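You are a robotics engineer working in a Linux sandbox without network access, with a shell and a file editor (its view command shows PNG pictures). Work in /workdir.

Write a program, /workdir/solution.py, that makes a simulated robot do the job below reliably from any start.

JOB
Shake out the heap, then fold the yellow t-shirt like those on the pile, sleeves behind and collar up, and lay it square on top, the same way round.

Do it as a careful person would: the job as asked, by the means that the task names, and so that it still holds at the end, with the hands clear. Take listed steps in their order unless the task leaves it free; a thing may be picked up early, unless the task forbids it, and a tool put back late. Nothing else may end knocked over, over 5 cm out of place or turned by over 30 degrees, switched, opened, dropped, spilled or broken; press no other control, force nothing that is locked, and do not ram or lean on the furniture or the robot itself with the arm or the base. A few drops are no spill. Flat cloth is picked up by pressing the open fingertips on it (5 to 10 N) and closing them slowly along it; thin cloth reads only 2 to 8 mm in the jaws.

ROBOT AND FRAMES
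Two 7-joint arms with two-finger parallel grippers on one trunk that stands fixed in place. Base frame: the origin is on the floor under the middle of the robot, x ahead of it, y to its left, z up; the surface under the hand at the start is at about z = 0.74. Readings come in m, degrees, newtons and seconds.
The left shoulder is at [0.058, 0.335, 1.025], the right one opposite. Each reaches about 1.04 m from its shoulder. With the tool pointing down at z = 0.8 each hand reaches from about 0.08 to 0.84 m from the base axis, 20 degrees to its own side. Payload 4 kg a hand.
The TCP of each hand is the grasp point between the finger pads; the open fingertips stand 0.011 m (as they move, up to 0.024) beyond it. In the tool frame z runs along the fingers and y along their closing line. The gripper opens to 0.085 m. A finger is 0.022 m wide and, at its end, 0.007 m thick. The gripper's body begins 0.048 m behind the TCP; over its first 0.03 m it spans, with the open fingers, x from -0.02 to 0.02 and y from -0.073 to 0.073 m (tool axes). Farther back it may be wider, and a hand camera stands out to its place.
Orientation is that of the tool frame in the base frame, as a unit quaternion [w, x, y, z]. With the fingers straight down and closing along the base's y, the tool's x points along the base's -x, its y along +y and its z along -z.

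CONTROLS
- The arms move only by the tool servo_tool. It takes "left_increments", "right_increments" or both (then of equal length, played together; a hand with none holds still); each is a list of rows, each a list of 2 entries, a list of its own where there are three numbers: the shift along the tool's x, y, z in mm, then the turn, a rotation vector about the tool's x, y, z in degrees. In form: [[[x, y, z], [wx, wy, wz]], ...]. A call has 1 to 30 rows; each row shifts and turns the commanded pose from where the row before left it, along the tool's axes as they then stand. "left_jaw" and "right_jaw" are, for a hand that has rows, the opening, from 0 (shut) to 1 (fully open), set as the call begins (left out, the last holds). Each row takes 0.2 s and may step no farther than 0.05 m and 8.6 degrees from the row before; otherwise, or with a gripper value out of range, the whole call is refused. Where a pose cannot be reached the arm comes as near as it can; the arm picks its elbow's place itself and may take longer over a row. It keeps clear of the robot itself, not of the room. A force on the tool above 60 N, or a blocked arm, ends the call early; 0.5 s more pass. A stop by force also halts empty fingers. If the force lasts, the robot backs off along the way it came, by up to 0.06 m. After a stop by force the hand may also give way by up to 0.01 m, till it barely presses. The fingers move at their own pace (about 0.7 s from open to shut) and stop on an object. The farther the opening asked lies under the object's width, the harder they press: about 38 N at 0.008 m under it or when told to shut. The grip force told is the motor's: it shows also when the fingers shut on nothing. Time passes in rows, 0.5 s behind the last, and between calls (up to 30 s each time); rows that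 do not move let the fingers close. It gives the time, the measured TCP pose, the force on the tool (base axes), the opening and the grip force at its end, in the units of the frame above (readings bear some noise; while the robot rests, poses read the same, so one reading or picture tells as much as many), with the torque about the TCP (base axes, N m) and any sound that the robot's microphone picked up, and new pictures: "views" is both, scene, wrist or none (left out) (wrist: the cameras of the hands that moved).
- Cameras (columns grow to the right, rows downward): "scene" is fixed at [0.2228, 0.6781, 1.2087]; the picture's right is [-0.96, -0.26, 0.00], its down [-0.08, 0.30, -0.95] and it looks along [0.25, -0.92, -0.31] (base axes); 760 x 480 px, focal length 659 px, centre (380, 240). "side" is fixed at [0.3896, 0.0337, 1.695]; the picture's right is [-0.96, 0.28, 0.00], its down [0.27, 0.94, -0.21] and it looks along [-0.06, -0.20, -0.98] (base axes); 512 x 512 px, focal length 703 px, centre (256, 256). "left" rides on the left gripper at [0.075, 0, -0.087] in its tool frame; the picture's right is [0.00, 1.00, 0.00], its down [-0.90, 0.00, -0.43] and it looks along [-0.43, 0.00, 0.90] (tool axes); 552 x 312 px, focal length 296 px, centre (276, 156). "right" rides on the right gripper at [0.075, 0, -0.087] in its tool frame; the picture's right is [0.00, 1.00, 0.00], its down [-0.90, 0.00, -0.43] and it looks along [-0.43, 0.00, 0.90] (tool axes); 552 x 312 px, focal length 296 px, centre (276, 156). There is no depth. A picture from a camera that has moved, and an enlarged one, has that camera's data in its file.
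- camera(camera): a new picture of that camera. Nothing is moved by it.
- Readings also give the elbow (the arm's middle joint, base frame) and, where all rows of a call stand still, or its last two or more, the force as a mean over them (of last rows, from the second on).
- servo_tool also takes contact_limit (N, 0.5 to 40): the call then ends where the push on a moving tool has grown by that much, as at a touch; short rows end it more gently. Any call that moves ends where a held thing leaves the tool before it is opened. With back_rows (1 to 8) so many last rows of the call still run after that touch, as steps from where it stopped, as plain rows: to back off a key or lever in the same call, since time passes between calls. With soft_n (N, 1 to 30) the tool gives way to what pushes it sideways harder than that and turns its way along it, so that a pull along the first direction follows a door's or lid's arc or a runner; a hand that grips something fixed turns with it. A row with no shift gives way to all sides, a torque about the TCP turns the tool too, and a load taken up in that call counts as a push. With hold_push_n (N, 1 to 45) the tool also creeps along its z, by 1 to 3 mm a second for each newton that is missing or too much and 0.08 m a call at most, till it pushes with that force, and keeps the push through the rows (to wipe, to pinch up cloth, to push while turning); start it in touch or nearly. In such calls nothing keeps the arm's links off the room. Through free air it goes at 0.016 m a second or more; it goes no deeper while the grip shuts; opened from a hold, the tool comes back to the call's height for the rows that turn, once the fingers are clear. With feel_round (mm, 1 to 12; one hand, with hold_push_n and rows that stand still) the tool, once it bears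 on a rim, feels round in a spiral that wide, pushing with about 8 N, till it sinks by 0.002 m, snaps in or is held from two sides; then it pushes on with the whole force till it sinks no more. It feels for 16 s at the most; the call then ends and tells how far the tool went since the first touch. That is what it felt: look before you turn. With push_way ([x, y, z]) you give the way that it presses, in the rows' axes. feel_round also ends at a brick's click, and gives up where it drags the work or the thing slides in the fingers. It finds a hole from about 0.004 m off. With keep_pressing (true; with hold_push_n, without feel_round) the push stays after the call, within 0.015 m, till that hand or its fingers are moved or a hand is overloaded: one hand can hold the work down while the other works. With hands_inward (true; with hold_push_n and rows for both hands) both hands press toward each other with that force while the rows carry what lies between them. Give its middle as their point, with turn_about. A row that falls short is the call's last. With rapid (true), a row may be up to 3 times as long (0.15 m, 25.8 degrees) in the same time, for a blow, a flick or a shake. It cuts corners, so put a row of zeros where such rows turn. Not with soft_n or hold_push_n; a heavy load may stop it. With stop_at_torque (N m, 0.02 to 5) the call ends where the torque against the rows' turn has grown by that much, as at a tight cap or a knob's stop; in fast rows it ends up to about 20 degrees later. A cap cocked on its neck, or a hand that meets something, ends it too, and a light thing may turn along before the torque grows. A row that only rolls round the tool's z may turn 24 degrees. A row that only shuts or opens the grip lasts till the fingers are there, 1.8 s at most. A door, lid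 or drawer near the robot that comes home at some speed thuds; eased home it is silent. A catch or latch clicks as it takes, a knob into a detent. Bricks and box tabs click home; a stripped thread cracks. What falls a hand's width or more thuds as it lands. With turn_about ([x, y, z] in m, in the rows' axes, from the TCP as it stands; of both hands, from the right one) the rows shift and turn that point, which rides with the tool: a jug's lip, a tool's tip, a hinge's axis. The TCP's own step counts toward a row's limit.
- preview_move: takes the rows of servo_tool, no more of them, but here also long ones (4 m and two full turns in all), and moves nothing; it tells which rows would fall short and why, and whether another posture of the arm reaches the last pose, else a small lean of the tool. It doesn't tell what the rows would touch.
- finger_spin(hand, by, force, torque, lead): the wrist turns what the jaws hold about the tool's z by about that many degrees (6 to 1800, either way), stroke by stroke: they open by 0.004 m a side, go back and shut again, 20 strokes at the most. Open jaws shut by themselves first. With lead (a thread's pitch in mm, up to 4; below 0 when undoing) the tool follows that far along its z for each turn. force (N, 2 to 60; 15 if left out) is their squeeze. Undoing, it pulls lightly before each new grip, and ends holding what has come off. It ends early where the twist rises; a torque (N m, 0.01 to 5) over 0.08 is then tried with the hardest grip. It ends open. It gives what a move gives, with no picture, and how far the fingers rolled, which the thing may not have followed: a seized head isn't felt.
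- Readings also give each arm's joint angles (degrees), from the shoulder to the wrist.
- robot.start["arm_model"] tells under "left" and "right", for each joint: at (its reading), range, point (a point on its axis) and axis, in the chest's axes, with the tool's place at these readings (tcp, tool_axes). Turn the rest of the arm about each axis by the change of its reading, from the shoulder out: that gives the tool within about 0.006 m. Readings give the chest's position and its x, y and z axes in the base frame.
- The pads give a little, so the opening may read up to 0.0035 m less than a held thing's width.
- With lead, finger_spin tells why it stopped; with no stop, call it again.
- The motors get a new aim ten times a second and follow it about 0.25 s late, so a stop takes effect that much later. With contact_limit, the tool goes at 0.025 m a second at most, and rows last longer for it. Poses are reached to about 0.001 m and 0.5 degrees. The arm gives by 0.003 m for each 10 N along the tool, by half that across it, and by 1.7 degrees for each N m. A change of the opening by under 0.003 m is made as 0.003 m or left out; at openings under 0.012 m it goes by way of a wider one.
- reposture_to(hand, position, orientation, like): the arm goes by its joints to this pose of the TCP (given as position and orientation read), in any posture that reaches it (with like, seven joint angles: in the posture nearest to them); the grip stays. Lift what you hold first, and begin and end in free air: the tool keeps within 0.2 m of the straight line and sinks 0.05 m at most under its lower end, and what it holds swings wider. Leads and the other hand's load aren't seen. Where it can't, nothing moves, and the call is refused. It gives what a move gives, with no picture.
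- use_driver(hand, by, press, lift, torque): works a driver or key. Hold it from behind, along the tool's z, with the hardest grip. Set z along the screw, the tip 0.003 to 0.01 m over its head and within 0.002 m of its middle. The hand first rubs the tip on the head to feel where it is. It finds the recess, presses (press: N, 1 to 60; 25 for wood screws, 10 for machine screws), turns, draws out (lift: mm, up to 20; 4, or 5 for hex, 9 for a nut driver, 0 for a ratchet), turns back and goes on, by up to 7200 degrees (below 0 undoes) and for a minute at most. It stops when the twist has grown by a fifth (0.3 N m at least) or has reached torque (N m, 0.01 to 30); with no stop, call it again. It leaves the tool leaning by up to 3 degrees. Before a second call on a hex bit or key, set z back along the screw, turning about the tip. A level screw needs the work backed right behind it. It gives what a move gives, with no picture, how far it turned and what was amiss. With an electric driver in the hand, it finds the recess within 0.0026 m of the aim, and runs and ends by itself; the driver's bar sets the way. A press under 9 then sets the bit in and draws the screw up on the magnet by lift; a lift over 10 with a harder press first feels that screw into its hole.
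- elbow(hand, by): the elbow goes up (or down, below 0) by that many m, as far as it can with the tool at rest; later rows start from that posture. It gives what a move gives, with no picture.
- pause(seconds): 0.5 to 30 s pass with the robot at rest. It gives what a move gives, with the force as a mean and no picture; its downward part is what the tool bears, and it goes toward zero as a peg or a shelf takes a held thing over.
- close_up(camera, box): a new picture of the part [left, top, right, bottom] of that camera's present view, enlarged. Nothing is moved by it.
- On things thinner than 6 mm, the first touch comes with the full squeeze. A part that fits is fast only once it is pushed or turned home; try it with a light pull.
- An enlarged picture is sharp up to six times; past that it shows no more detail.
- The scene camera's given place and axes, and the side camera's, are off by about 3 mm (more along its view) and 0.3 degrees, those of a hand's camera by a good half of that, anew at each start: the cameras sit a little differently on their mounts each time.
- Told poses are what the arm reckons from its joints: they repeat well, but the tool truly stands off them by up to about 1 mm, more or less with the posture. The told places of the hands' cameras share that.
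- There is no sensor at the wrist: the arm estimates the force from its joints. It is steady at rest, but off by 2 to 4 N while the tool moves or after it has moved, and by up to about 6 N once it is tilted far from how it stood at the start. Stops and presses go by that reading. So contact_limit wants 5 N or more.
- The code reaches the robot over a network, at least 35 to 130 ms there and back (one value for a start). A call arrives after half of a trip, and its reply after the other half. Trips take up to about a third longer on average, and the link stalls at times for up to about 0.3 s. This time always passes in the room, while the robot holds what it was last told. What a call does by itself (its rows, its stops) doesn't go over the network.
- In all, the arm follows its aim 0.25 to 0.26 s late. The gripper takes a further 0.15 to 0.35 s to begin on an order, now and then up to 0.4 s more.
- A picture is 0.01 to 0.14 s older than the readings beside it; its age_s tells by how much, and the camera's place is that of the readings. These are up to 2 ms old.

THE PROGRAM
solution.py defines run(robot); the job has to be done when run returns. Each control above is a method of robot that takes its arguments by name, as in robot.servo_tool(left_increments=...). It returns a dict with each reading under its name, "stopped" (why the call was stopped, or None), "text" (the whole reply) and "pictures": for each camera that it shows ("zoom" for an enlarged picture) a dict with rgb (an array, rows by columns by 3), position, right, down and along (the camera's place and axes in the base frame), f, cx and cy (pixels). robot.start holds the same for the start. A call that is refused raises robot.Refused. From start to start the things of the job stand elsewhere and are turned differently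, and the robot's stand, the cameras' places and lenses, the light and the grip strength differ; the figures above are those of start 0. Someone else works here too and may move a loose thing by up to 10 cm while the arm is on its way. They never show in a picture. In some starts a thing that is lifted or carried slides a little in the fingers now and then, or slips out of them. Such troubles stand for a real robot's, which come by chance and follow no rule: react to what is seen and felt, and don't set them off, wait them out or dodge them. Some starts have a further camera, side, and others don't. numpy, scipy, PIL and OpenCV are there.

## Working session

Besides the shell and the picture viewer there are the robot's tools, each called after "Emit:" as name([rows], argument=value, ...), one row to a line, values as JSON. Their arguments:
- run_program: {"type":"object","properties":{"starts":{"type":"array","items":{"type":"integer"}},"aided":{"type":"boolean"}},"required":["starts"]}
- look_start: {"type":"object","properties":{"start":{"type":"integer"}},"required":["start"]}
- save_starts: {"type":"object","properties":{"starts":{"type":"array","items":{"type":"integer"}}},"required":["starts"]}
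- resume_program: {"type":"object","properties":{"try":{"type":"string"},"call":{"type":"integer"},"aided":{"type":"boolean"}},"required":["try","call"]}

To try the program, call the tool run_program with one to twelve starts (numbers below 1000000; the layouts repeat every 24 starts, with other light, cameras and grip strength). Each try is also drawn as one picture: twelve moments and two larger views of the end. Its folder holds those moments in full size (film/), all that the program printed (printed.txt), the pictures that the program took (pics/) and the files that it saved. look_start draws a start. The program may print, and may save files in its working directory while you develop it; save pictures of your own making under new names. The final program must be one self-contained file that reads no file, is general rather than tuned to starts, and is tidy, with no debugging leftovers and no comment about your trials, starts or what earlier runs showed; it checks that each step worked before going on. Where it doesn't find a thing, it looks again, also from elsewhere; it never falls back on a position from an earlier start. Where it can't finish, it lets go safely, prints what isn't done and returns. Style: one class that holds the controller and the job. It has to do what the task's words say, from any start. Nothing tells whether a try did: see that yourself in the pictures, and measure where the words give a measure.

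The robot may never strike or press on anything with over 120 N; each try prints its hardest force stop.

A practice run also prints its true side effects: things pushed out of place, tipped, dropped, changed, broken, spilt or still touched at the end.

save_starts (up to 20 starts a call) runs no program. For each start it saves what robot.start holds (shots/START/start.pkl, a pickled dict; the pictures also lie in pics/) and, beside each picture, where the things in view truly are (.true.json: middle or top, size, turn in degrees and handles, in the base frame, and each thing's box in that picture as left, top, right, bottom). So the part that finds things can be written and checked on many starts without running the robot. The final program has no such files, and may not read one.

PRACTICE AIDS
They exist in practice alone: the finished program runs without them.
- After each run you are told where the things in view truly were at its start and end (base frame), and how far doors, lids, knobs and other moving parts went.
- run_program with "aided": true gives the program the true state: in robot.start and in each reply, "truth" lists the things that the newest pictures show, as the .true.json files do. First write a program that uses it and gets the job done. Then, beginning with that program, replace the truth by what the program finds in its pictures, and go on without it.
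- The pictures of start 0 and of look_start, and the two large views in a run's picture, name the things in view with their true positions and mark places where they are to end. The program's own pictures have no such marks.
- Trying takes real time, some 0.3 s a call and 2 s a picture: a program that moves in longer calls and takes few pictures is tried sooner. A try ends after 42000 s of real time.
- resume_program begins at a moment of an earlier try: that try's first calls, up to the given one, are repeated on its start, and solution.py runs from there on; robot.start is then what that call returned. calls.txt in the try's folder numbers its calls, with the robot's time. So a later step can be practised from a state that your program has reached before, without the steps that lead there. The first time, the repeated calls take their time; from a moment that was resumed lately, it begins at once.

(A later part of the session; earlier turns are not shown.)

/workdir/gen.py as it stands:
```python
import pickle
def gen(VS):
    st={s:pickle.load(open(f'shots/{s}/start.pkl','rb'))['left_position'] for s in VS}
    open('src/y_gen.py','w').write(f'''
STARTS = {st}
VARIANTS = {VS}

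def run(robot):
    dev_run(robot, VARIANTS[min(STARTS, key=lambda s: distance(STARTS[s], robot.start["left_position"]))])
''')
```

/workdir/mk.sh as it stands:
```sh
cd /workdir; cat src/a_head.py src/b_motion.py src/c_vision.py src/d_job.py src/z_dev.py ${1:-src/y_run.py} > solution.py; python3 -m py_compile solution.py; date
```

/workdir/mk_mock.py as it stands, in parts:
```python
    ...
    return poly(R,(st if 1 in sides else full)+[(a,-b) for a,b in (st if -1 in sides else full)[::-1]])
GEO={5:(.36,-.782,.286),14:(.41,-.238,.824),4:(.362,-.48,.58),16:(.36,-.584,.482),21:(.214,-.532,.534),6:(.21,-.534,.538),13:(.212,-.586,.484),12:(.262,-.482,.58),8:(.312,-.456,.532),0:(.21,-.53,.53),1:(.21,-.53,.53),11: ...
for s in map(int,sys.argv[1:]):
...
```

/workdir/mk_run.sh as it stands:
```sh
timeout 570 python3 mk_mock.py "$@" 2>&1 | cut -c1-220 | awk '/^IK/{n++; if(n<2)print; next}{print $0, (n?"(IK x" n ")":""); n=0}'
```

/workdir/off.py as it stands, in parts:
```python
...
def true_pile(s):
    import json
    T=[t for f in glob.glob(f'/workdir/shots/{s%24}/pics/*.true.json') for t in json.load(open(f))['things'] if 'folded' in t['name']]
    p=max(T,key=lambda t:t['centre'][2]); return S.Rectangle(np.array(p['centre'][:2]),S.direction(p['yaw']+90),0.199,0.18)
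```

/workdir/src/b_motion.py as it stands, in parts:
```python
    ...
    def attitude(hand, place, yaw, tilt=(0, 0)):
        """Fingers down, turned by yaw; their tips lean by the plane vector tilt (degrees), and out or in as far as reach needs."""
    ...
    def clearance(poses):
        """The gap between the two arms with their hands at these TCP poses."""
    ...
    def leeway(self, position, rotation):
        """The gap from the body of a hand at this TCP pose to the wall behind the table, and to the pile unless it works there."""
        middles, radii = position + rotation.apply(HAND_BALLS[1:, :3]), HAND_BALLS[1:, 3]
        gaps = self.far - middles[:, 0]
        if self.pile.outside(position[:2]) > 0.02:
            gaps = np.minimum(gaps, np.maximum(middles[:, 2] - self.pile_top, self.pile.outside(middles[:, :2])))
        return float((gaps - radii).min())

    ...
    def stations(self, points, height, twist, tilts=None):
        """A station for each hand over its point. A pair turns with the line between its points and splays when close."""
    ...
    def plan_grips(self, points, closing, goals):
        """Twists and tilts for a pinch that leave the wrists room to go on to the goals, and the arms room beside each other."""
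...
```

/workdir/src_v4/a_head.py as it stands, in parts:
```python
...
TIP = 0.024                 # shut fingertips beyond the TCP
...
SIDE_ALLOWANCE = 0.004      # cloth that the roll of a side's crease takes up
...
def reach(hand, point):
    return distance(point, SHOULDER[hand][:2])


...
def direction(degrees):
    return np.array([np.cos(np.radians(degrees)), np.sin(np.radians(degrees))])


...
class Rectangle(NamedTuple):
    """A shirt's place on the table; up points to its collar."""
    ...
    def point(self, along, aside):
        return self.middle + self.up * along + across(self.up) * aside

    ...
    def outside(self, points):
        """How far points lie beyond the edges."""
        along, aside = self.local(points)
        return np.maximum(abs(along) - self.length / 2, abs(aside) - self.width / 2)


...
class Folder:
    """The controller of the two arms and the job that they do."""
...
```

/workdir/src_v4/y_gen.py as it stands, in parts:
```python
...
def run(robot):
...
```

```bash
cd /workdir && head -c 600 runs/007_start11/printed.txt; echo; for s in 9 10 11 15 19 20 22 23; do for f in runs/00[789]_start$s/printed.txt runs/00[789]_start$s/log.txt; do [ -f $f ] && grep -m1 -iE "near|NOTE|table" $f | cut -c1-110 | sed "s/^/$s: /"; done; done; python3 - <<'E'
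import sys; sys.path.insert(0,'/workdir')
import numpy as np, solution as S, off
f=S.Folder.__new__(S.Folder); f.far=.884; f.pile=off.true_pile(3); f.pile_top=.789
at={'left':np.array([.78,-.25]),'right':np.array([.73,-.38])}
for tl in (90,270):
  for tr in (-90,-270):
    st=f.stations(at,0.05,{'left':tl,'right':tr})
    P={}
    for h,(p,*r) in st.items():
        R=f.attitude(h,p,*r); P[h]=(p-R.apply([0,0,S.TIP]),R)
    print(tl,tr,f.clearance(P),[round(f.leeway(*v),3) for v in P.values()])
E
```

```text
clock: 5.2
left_position: [0.4198, 0.2803, 1.3002]
left_orientation: [0.018, 0.993, 0.001, 0.118]
left_contact_force: [0.0, 1.5, -2.4]
left_ft_torque: [-0.15, 0.1, 0.03]
left_width: 0.0851
left_grasp_force: 0.0
left_joint angles: [-10.9, 3.0, -20.2, 57.5, 1.2, 105.9, -8.8]
left_elbow: [0.078, 0.3389, 1.4449]
right_position: [0.4197, -0.2807, 1.3003]
right_orientation: [-0.018, 0.993, 0.001, 0.119]
right_contact_force: [-0.5, -0.3, -0.1]
right_ft_torque: [0.05, -0.05, 0.09]
right_width: 0.0851
right_grasp_force: 0.1
right_joint angles: [-8.5, 2.7, -17.2, 57.8, 0.8, 105.8, -8.2]
right_elbow: [0.
11: [    0   0.0] NOTE start 11 {'first': 'trail', 'last': 'side', 'sides': 'two', 'opening': 0.03, 'bite': 0.3, '
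20: [   28  19.8] NOTE 0.26 0.832 -0.484 0.584 {'middle': array([ 0.46725603, -0.19371274]), 'up': array([0.999314
22: [    0   0.0] NOTE start 22 {'first': 'sS', 'last': 'Hh', 'sides': 'sh', 'opening': 0.04, 'bite': 0.5, 'half':
23: [   24  19.6] NOTE 0.262 0.838 -0.584 0.486 {'middle': array([ 0.57109221, -0.31131565]), 'up': array([0.99965
90 -90 0.028891908746994502 [0.075, 0.028]
90 -270 0.0940955288789657 [0.075, 0.028]
270 -90 0.08981317216407185 [0.064, 0.028]
270 -270 0.1162581501328838 [0.064, 0.028]
```

```bash
cd /workdir && python3 - <<'E'
import sys; sys.path.insert(0,'/workdir')
import numpy as np, solution as S, off
f=S.Folder.__new__(S.Folder); f.far=.884; f.pile=off.true_pile(3); f.pile_top=.789
for at,z in (({'left':np.array([.53,.17]),'right':np.array([.59,.05])},0),({'left':np.array([.78,-.25]),'right':np.array([.73,-.38])},.05)):
 for tl in (90,270):
  for tr in (-90,-270):
    st=f.stations(at,z,{'left':tl,'right':tr})
    P={}
    for h,(p,*r) in st.items():
        R=f.attitude(h,p,*r); P[h]=(p-R.apply([0,0,S.TIP]),R)
    print(tl,tr,f.clearance(P),[round(f.leeway(*v),3) for v in P.values()], S.reach('left',at['left']))
E
grep -E "NOTE" /tmp/mock/log.txt | tail -4
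```

```text
90 -90 -0.004914794994158034 [0.205, 0.109] 0.5000089999190015
90 -270 0.05842921928313223 [0.205, 0.071] 0.5000089999190015
270 -90 0.05842921928313226 [0.243, 0.109] 0.5000089999190015
270 -270 0.10821284166128965 [0.243, 0.071] 0.5000089999190015
90 -90 0.028891908746994502 [0.075, 0.028] 0.9292518496080597
90 -270 0.0940955288789657 [0.075, 0.028] 0.9292518496080597
270 -90 0.08981317216407185 [0.064, 0.028] 0.9292518496080597
270 -270 0.1162581501328838 [0.064, 0.028] 0.9292518496080597
[   10  97.4] NOTE pile R([ 0.631 -0.268] -21.0 L0.186 W0.174) call 63
[   10  99.6] NOTE packet fit R([0.64  0.145] 24.9 L0.202 W0.174) 0.034
[   10  99.6] NOTE packet R([0.64  0.146] 25.1 L0.202 W0.176)
[   11 105.2] NOTE held [0.003] 
```

```bash
cd /workdir && python3 - <<'E'
import sys; sys.path.insert(0,'/workdir')
import numpy as np, solution as S, off
f=S.Folder.__new__(S.Folder); f.far=.882; f.pile=off.true_pile(3)._replace(length=.186,width=.174); f.pile_top=.789
pk=S.Rectangle(np.array([.64,.146]),S.direction(25.1),.202,.176)
end=(.028-pk.length)/2; start=end+pk.length+.015
P={h:pk.point(end,a) for h,a in (('left',.07),('right',-.07))}; G={h:f.pile.point(start,a) for h,a in (('left',.07),('right',-.07))}
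print(P,G)
lw=f.leeway; cl=f.clearance
f.leeway=lambda *a:(print('lw',round(lw(*a),3),end=' '),lw(*a))[1]
f.clearance=lambda *a:(print('cl',round(cl(*a),3)),cl(*a))[1]
print(f.plan_grips(P,pk.up,G))
E
```

```text
{'left': array([0.53152155, 0.17248447]), 'right': array([0.59090947, 0.04570483])} {'left': array([ 0.77745121, -0.2492372 ]), 'right': array([ 0.7272797 , -0.37993846])}
lw 0.209 lw 0.11 lw 0.21 lw 0.136 lw -0.001 lw 0.028 cl -0.004
cl -0.004
cl 0.029
lw 0.209 lw 0.07 lw 0.21 lw 0.136 lw -0.001 lw 0.028 cl 0.06
cl 0.06
cl 0.094
lw 0.249 lw 0.11 lw 0.249 lw 0.136 lw -0.001 lw 0.028 cl 0.06
cl 0.06
cl 0.09
lw 0.249 lw 0.07 lw 0.249 lw 0.136 lw -0.001 lw 0.028 cl 0.113
cl 0.113
cl 0.117
lw 0.209 lw 0.07 lw 0.21 lw 0.136 lw -0.001 lw 0.028 cl 0.06
cl 0.06
cl 0.094Traceback (most recent call last):
  File "<stdin>", line 11, in <module>
  File "/workdir/solution.py", line 403, in plan_grips
    raise Setback("the arms have no room")
solution.Setback: the arms have no room
```

```bash
cd /workdir && python3 - <<'E'
p='src/b_motion.py'; s=open(p).read()
s=s.replace("if self.pile.outside(position[:2]) > 0.02:","if self.pile.outside((position + rotation.apply([0, 0, TIP]))[:2]) > 0.042:")
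open(p,'w').write(s)
p='mk_mock.py'; s=open(p).read()
s=s.replace("20:(.31,-.48,.48)","20:(.26,-.484,.584),23:(.262,-.584,.486)").replace("11:(.21,-.53,.53)","11:(.26,-.53,.53)")
open(p,'w').write(s)
E
sh mk.sh; sh mk_run.sh 3 10 11 15 5 14 21 6 23
```

```text
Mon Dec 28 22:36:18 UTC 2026
3 ok 119 -155 gap 0.021 (3, 'right') wall -0.029 3 0:0/0:0 0:0/0:0 0:0/0:12 0:0/0:0 0:0/0:0 0:0/0:0 
10 ok 118 -140 gap 0.028 (5, 'right') wall -0.027 6 0:0/0:0 0:0/0:0 0:0/0:0 0:0/0:0 0:0/0:0 0:0 
11 ok 120 -150 gap 0.027 (3, 'right') wall -0.022 2 0:0/0:0 0:0/0:0 0:0/0:0 0:0/0:0 0:0/0:0 0:0/0:0 
15 ok 119 -135 gap 0.028 (5, 'right') wall -0.014 6 0:0/0:0 0:0/0:0 0:0/0:0 0:0/0:0 0:0/0:0 0:0 
5 ok 118 145 gap 0.017 (1, 'right') wall -0.048 4 0:12/0:0 0:0/0:0 0:0/0:0 0:0/20:24 0:0/0:0 0:0 
14 ok 120 165 gap 0.008 (2, 'right') wall -0.048 2 0:0/-60:45 30:45/0:6 0:0/30:36 0:0 0:15/0:0 0:0/0:33 
21 ok 118 -145 gap 0.029 (3, 'right') wall -0.003 2 0:0/0:0 0:0/0:0 0:0/0:0 0:0/0:0 0:0/0:0 0:0/0:0 
6 ok 118 -135 gap 0.014 (1, 'right') wall -0.008 2 0:0/0:0 0:0/0:0 0:0/0:0 0:0/0:0 0:0/0:0 0:0/0:0 
23 ok 119 -140 gap 0.028 (5, 'right') wall -0.022 2 0:0/0:0 0:0/0:0 0:0/0:3 0:0/0:0 0:0/0:0 0:0/0:0 
```

```bash
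cd /workdir && python3 -c "
from gen import gen
A=dict(attempts=1)
gen({0:A,1:dict(A,SIDE_ALLOWANCE=.008),5:A,7:dict(A,SIDE_ALLOWANCE=.008),9:dict(A,toss_first=1),10:A,11:dict(A,reject_once=1),14:A,15:dict(A,SIDE_ALLOWANCE=.012),17:A,19:A,22:dict(A,SIDE_ALLOWANCE=.008)})" && sh mk.sh src/y_gen.py
cat > mm.py <<'E'
"""montage of dev pictures: mm.py PX pattern cols run...   (cols 0: one row a run)"""
import sys, glob, cv2, numpy as np, re
px=int(sys.argv[1]); pat=re.compile(sys.argv[2]); cols=int(sys.argv[3]); rows=[]; ims=[]
def crop(f):
    o=cv2.resize(cv2.imread(f),(px,px),interpolation=cv2.INTER_AREA)
    o=np.clip(o*min(2.0,200/np.percentile(o[...,2],97)),0,255).astype(np.uint8)
    cv2.putText(o,f.split('start')[1].replace('/',' ')[:-4],(2,12),0,0.42,(255,255,255),1); return o
for r in sys.argv[4:]:
    row=[crop(f) for f in sorted(glob.glob(f'runs/{r}/s[0-9]*.png')) if pat.search(f.split('/')[-1])]
    if cols<=0: rows.append(row)
    else: ims+=row
if cols>0: rows=[ims[i:i+cols] for i in range(0,len(ims),cols)]
n=max(map(len,rows)); cv2.imwrite('v/m.png',np.vstack([np.hstack(r+[np.zeros((px,px,3),np.uint8)]*(n-len(r))) for r in rows]))
E
```

```text
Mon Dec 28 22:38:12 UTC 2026
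```

Emit:
run_program(starts=[0,1,5,7,9,10,11,14,15,17,19,22], aided=true)

```text
start 0: the program ran to its end; ended at 221 s after 94 calls; force stops 0; side effects: none; picture: runs/013_start0/film.png
truly, at the start (base frame, m): yellow t-shirt middle [0.451, -0.044, 0.774], its own corners (two of the hem, then the upper outer ends) [[0.349, -0.066, 0.742], [0.444, -0.076, 0.741], [0.528, -0.104, 0.743], [0.415, 0.053, 0.741]], the middle of its top edge [0.549, -0.001, 0.751], 23% lying open; folded yellow t-shirt middle [0.44, -0.271, 0.778], turned -115.0 degrees; folded yellow t-shirt middle [0.439, -0.27, 0.758], turned -116.0 degrees; pile board middle [0.444, -0.271, 0.744], turned -116.0 degrees
truly, at the end (base frame, m): yellow t-shirt middle [0.439, -0.266, 0.801], its own corners (two of the hem, then the upper outer ends) [[0.538, -0.26, 0.802], [0.483, -0.38, 0.801], [0.444, -0.336, 0.794], [0.501, -0.211, 0.804]], the middle of its top edge [0.524, -0.304, 0.8], 31% lying open; folded yellow t-shirt middle [0.435, -0.269, 0.778], turned -115.0 degrees; folded yellow t-shirt middle [0.435, -0.268, 0.758], turned -117.0 degrees; pile board middle [0.444, -0.271, 0.744], turned -116.0 degrees

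start 1: the program ran to its end; ended at 259 s after 110 calls; force stops 0; side effects: none; picture: runs/013_start1/film.png
truly, at the start (base frame, m): yellow t-shirt middle [0.535, -0.056, 0.774], its own corners (two of the hem, then the upper outer ends) [[0.431, -0.067, 0.742], [0.524, -0.087, 0.741], [0.605, -0.124, 0.743], [0.509, 0.044, 0.741]], the middle of its top edge [0.637, -0.024, 0.751], 23% lying open; folded yellow t-shirt middle [0.409, -0.268, 0.778], turned -68.0 degrees; folded yellow t-shirt middle [0.41, -0.261, 0.758], turned -70.0 degrees; pile board middle [0.411, -0.265, 0.744], turned -69.0 degrees
truly, at the end (base frame, m): yellow t-shirt middle [0.424, 0.132, 0.75], its own corners (two of the hem, then the upper outer ends) [[0.498, 0.204, 0.75], [0.538, 0.074, 0.75], [0.496, 0.106, 0.747], [0.431, 0.163, 0.746]], the middle of its top edge [0.499, 0.19, 0.75], 33% lying open
ot on the pile")
<run_path>.GiveUp: the shirt is not folded and not on the pile

start 5: the program ran to its end; ended at 235 s after 102 calls; force stops 0; side effects: none; picture: runs/013_start5/film.png
truly, at the start (base frame, m): yellow t-shirt middle [0.652, -0.287, 0.774], its own corners (two of the hem, then the upper outer ends) [[0.552, -0.317, 0.742], [0.647, -0.319, 0.741], [0.733, -0.34, 0.743], [0.607, -0.194, 0.741]], the middle of its top edge [0.745, -0.235, 0.751], 22% lying open; folded yellow t-shirt middle [0.624, -0.517, 0.778], turned -77.0 degrees; folded yellow t-shirt middle [0.626, -0.51, 0.758], turned -79.0 degrees; pile board middle [0.627, -0.515, 0.744], turned -78.0 degrees
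truly, at the end (base frame, m): yellow t-shirt middle [0.544, 0.036, 0.767], its own corners (two of the hem, then the upper outer ends) [[0.639, -0.006, 0.742], [0.591, -0.009, 0.755], [0.538, 0.021, 0.772], [0.598, 0.092, 0.741]], the middle of its top edge [0.61, 0.014, 0.762], 20% lying open
ot on the pile")
<run_path>.GiveUp: the shirt is not folded and not on the pile

start 7: the program ran to its end; ended at 448 s after 185 calls; force stops 0; side effects: none; picture: runs/013_start7/film.png
truly, at the start (base frame, m): yellow t-shirt middle [0.578, 0.077, 0.774], its own corners (two of the hem, then the upper outer ends) [[0.476, 0.099, 0.742], [0.558, 0.051, 0.741], [0.623, -0.009, 0.743], [0.585, 0.181, 0.741]], the middle of its top edge [0.685, 0.077, 0.751], 23% lying open; folded yellow t-shirt middle [0.592, -0.201, 0.778], turned -105.0 degrees; folded yellow t-shirt middle [0.594, -0.2, 0.758], turned -106.0 degrees; pile board middle [0.596, -0.2, 0.744], turned -105.0 degrees
truly, at the end (base frame, m): yellow t-shirt middle [0.578, -0.202, 0.797], its own corners (two of the hem, then the upper outer ends) [[0.65, -0.188, 0.807], [0.676, -0.3, 0.788], [0.593, -0.306, 0.749], [0.613, -0.185, 0.794]], the middle of its top edge [0.656, -0.236, 0.799], 35% lying open; folded yellow t-shirt middle [0.592, -0.201, 0.778], turned -105.0 degrees; folded yellow t-shirt middle [0.594, -0.2, 0.758], turned -106.0 degrees; pile board middle [0.596, -0.2, 0.744], turned -105.0 degrees
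 but not neatly")
<run_path>.GiveUp: the shirt lies on the pile, but not neatly

start 9: the program ran to its end; ended at 588 s after 265 calls; force stops 0; side effects: none; picture: runs/013_start9/film.png
truly, at the start (base frame, m): yellow t-shirt middle [0.501, -0.099, 0.774], its own corners (two of the hem, then the upper outer ends) [[0.398, -0.115, 0.742], [0.491, -0.131, 0.741], [0.573, -0.164, 0.743], [0.47, 0.0, 0.741]], the middle of its top edge [0.601, -0.062, 0.751], 23% lying open; folded yellow t-shirt middle [0.648, -0.341, 0.778], turned -70.0 degrees; folded yellow t-shirt middle [0.649, -0.334, 0.758], turned -71.0 degrees; pile board middle [0.651, -0.338, 0.744], turned -71.0 degrees
truly, at the end (base frame, m): yellow t-shirt middle [0.514, 0.041, 0.746], its own corners (two of the hem, then the upper outer ends) [[0.581, 0.261, 0.742], [0.752, 0.055, 0.753], [0.57, -0.14, 0.742], [0.368, 0.135, 0.741]], the middle of its top edge [0.368, -0.054, 0.742], 88% lying open; folded yellow t-shirt middle [0.648, -0.341, 0.778], turned -70.0 degrees; folded yellow t-shirt middle [0.649, -0.334, 0.758], turned -71.0 degrees; pile board middle [0.651, -0.338, 0.744], turned -71.0 degrees
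 be shaken out flat")
<run_path>.GiveUp: the shirt could not be shaken out flat

start 10: the program ran to its end; ended at 312 s after 132 calls; force stops 0; side effects: none; picture: runs/013_start10/film.png
truly, at the start (base frame, m): yellow t-shirt middle [0.474, 0.029, 0.774], its own corners (two of the hem, then the upper outer ends) [[0.37, 0.036, 0.742], [0.458, 0.0, 0.741], [0.531, -0.05, 0.743], [0.465, 0.132, 0.741]], the middle of its top edge [0.58, 0.044, 0.751], 23% lying open; folded yellow t-shirt middle [0.629, -0.23, 0.778], turned -80.0 degrees; folded yellow t-shirt middle [0.632, -0.224, 0.758], turned -81.0 degrees; pile board middle [0.632, -0.228, 0.744], turned -80.0 degrees
truly, at the end (base frame, m): yellow t-shirt middle [0.629, -0.229, 0.802], its own corners (two of the hem, then the upper outer ends) [[0.69, -0.207, 0.797], [0.69, -0.261, 0.801], [0.684, -0.258, 0.801], [0.665, -0.182, 0.801]], the middle of its top edge [0.726, -0.21, 0.787], 29% lying open; folded yellow t-shirt middle [0.628, -0.231, 0.778], turned -80.0 degrees; folded yellow t-shirt middle [0.631, -0.224, 0.758], turned -81.0 degrees; pile board middle [0.632, -0.228, 0.744], turned -80.0 degrees

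start 11: the program ran to its end; ended at 237 s after 100 calls; force stops 0; side effects: none; picture: runs/013_start11/film.png
truly, at the start (base frame, m): yellow t-shirt middle [0.443, 0.011, 0.774], its own corners (two of the hem, then the upper outer ends) [[0.339, 0.005, 0.742], [0.431, -0.02, 0.741], [0.51, -0.06, 0.743], [0.422, 0.112, 0.741]], the middle of its top edge [0.546, 0.038, 0.751], 23% lying open; folded yellow t-shirt middle [0.588, -0.276, 0.778], turned -123.0 degrees; folded yellow t-shirt middle [0.586, -0.272, 0.758], turned -124.0 degrees; pile board middle [0.592, -0.276, 0.744], turned -124.0 degrees
truly, at the end (base frame, m): yellow t-shirt middle [0.427, 0.128, 0.752], its own corners (two of the hem, then the upper outer ends) [[0.519, 0.11, 0.753], [0.439, -0.011, 0.759], [0.432, 0.047, 0.745], [0.467, 0.112, 0.745]], the middle of its top edge [0.509, 0.088, 0.755], 32% lying open
ot on the pile")
<run_path>.GiveUp: the shirt is not folded and not on the pile

start 14: the program ran to its end; ended at 270 s after 130 calls; force stops 0; side effects: none; picture: runs/013_start14/film.png
truly, at the start (base frame, m): yellow t-shirt middle [0.655, 0.341, 0.774], its own corners (two of the hem, then the upper outer ends) [[0.554, 0.315, 0.742], [0.648, 0.309, 0.741], [0.733, 0.284, 0.743], [0.614, 0.436, 0.741]], the middle of its top edge [0.751, 0.388, 0.751], 23% lying open; folded yellow t-shirt middle [0.659, 0.026, 0.778], turned -114.0 degrees; folded yellow t-shirt middle [0.659, 0.027, 0.758], turned -116.0 degrees
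truly, at the end (base frame, m): yellow t-shirt middle [0.646, 0.036, 0.801], its own corners (two of the hem, then the upper outer ends) [[0.744, 0.04, 0.797], [0.682, -0.071, 0.795], [0.681, -0.007, 0.794], [0.686, 0.094, 0.798]], the middle of its top edge [0.731, 0.012, 0.795], 31% lying open; folded yellow t-shirt middle [0.648, 0.031, 0.778], turned -115.0 degrees; folded yellow t-shirt middle [0.648, 0.031, 0.758], turned -116.0 degrees; pile board middle [0.663, 0.027, 0.744], turned -115.0 degrees
 but not neatly")
<run_path>.GiveUp: the shirt lies on the pile, but not neatly

start 15: the program ran to its end; ended at 341 s after 148 calls; force stops 0; side effects: none; picture: runs/013_start15/film.png
truly, at the start (base frame, m): yellow t-shirt middle [0.471, 0.064, 0.774], its own corners (two of the hem, then the upper outer ends) [[0.367, 0.06, 0.742], [0.458, 0.034, 0.741], [0.536, -0.009, 0.743], [0.452, 0.165, 0.741]], the middle of its top edge [0.575, 0.089, 0.751], 23% lying open; folded yellow t-shirt middle [0.585, -0.197, 0.778], turned -75.0 degrees; folded yellow t-shirt middle [0.587, -0.19, 0.758], turned -77.0 degrees; pile board middle [0.588, -0.195, 0.744], turned -76.0 degrees
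truly, at the end (base frame, m): yellow t-shirt middle [0.485, 0.183, 0.752], its own corners (two of the hem, then the upper outer ends) [[0.535, 0.259, 0.749], [0.581, 0.107, 0.747], [0.58, 0.152, 0.741], [0.508, 0.252, 0.749]], the middle of its top edge [0.579, 0.207, 0.742], 34% lying open
ot on the pile")
<run_path>.GiveUp: the shirt is not folded and not on the pile

start 17: the program ran to its end; ended at 205 s after 84 calls; force stops 0; side effects: none; picture: runs/013_start17/film.png
truly, at the start (base frame, m): yellow t-shirt middle [0.541, 0.043, 0.774], its own corners (two of the hem, then the upper outer ends) [[0.446, 0.001, 0.742], [0.54, 0.011, 0.741], [0.628, 0.001, 0.743], [0.485, 0.131, 0.741]], the middle of its top edge [0.627, 0.106, 0.751], 23% lying open; folded yellow t-shirt middle [0.492, -0.182, 0.778], turned -99.0 degrees; folded yellow t-shirt middle [0.494, -0.18, 0.758], turned -101.0 degrees; pile board middle [0.496, -0.181, 0.744], turned -100.0 degrees
truly, at the end (base frame, m): yellow t-shirt middle [0.484, -0.174, 0.803], its own corners (two of the hem, then the upper outer ends) [[0.569, -0.145, 0.799], [0.531, -0.232, 0.799], [0.525, -0.207, 0.798], [0.534, -0.154, 0.798]], the middle of its top edge [0.577, -0.186, 0.792], 28% lying open; folded yellow t-shirt middle [0.487, -0.181, 0.778], turned -99.0 degrees; folded yellow t-shirt middle [0.489, -0.179, 0.758], turned -100.0 degrees; pile board middle [0.495, -0.181, 0.744], turned -100.0 degrees

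start 19: the program ran to its end; ended at 245 s after 111 calls; force stops 0; side effects: none; picture: runs/013_start19/film.png
truly, at the start (base frame, m): yellow t-shirt middle [0.64, 0.095, 0.774], its own corners (two of the hem, then the upper outer ends) [[0.537, 0.106, 0.742], [0.623, 0.067, 0.741], [0.694, 0.014, 0.743], [0.636, 0.199, 0.741]], the middle of its top edge [0.747, 0.106, 0.751], 22% lying open; folded yellow t-shirt middle [0.636, -0.222, 0.778], turned -103.0 degrees; folded yellow t-shirt middle [0.638, -0.22, 0.758], turned -105.0 degrees; pile board middle [0.64, -0.221, 0.744], turned -104.0 degrees
truly, at the end (base frame, m): yellow t-shirt middle [0.631, -0.222, 0.802], its own corners (two of the hem, then the upper outer ends) [[0.7, -0.141, 0.809], [0.684, -0.316, 0.794], [0.65, -0.283, 0.798], [0.677, -0.224, 0.795]], the middle of its top edge [0.718, -0.249, 0.79], 30% lying open; folded yellow t-shirt middle [0.633, -0.221, 0.778], turned -103.0 degrees; folded yellow t-shirt middle [0.635, -0.219, 0.758], turned -104.0 degrees; pile board middle [0.64, -0.221, 0.744], turned -104.0 degrees

start 22: the program ran to its end; ended at 239 s after 100 calls; force stops 0; side effects: none; picture: runs/013_start22/film.png
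truly, at the start (base frame, m): yellow t-shirt middle [0.604, -0.056, 0.774], its own corners (two of the hem, then the upper outer ends) [[0.5, -0.064, 0.742], [0.592, -0.087, 0.741], [0.671, -0.126, 0.743], [0.581, 0.045, 0.741]], the middle of its top edge [0.706, -0.027, 0.751], 23% lying open; folded yellow t-shirt middle [0.661, -0.295, 0.778], turned -93.0 degrees; folded yellow t-shirt middle [0.664, -0.293, 0.758], turned -94.0 degrees; pile board middle [0.664, -0.294, 0.744], turned -93.0 degrees
truly, at the end (base frame, m): yellow t-shirt middle [0.52, 0.072, 0.751], its own corners (two of the hem, then the upper outer ends) [[0.613, 0.103, 0.748], [0.59, 0.005, 0.756], [0.572, 0.043, 0.746], [0.57, 0.089, 0.748]], the middle of its top edge [0.61, 0.08, 0.751], 32% lying open
ot on the pile")
<run_path>.GiveUp: the shirt is not folded and not on the pile
```

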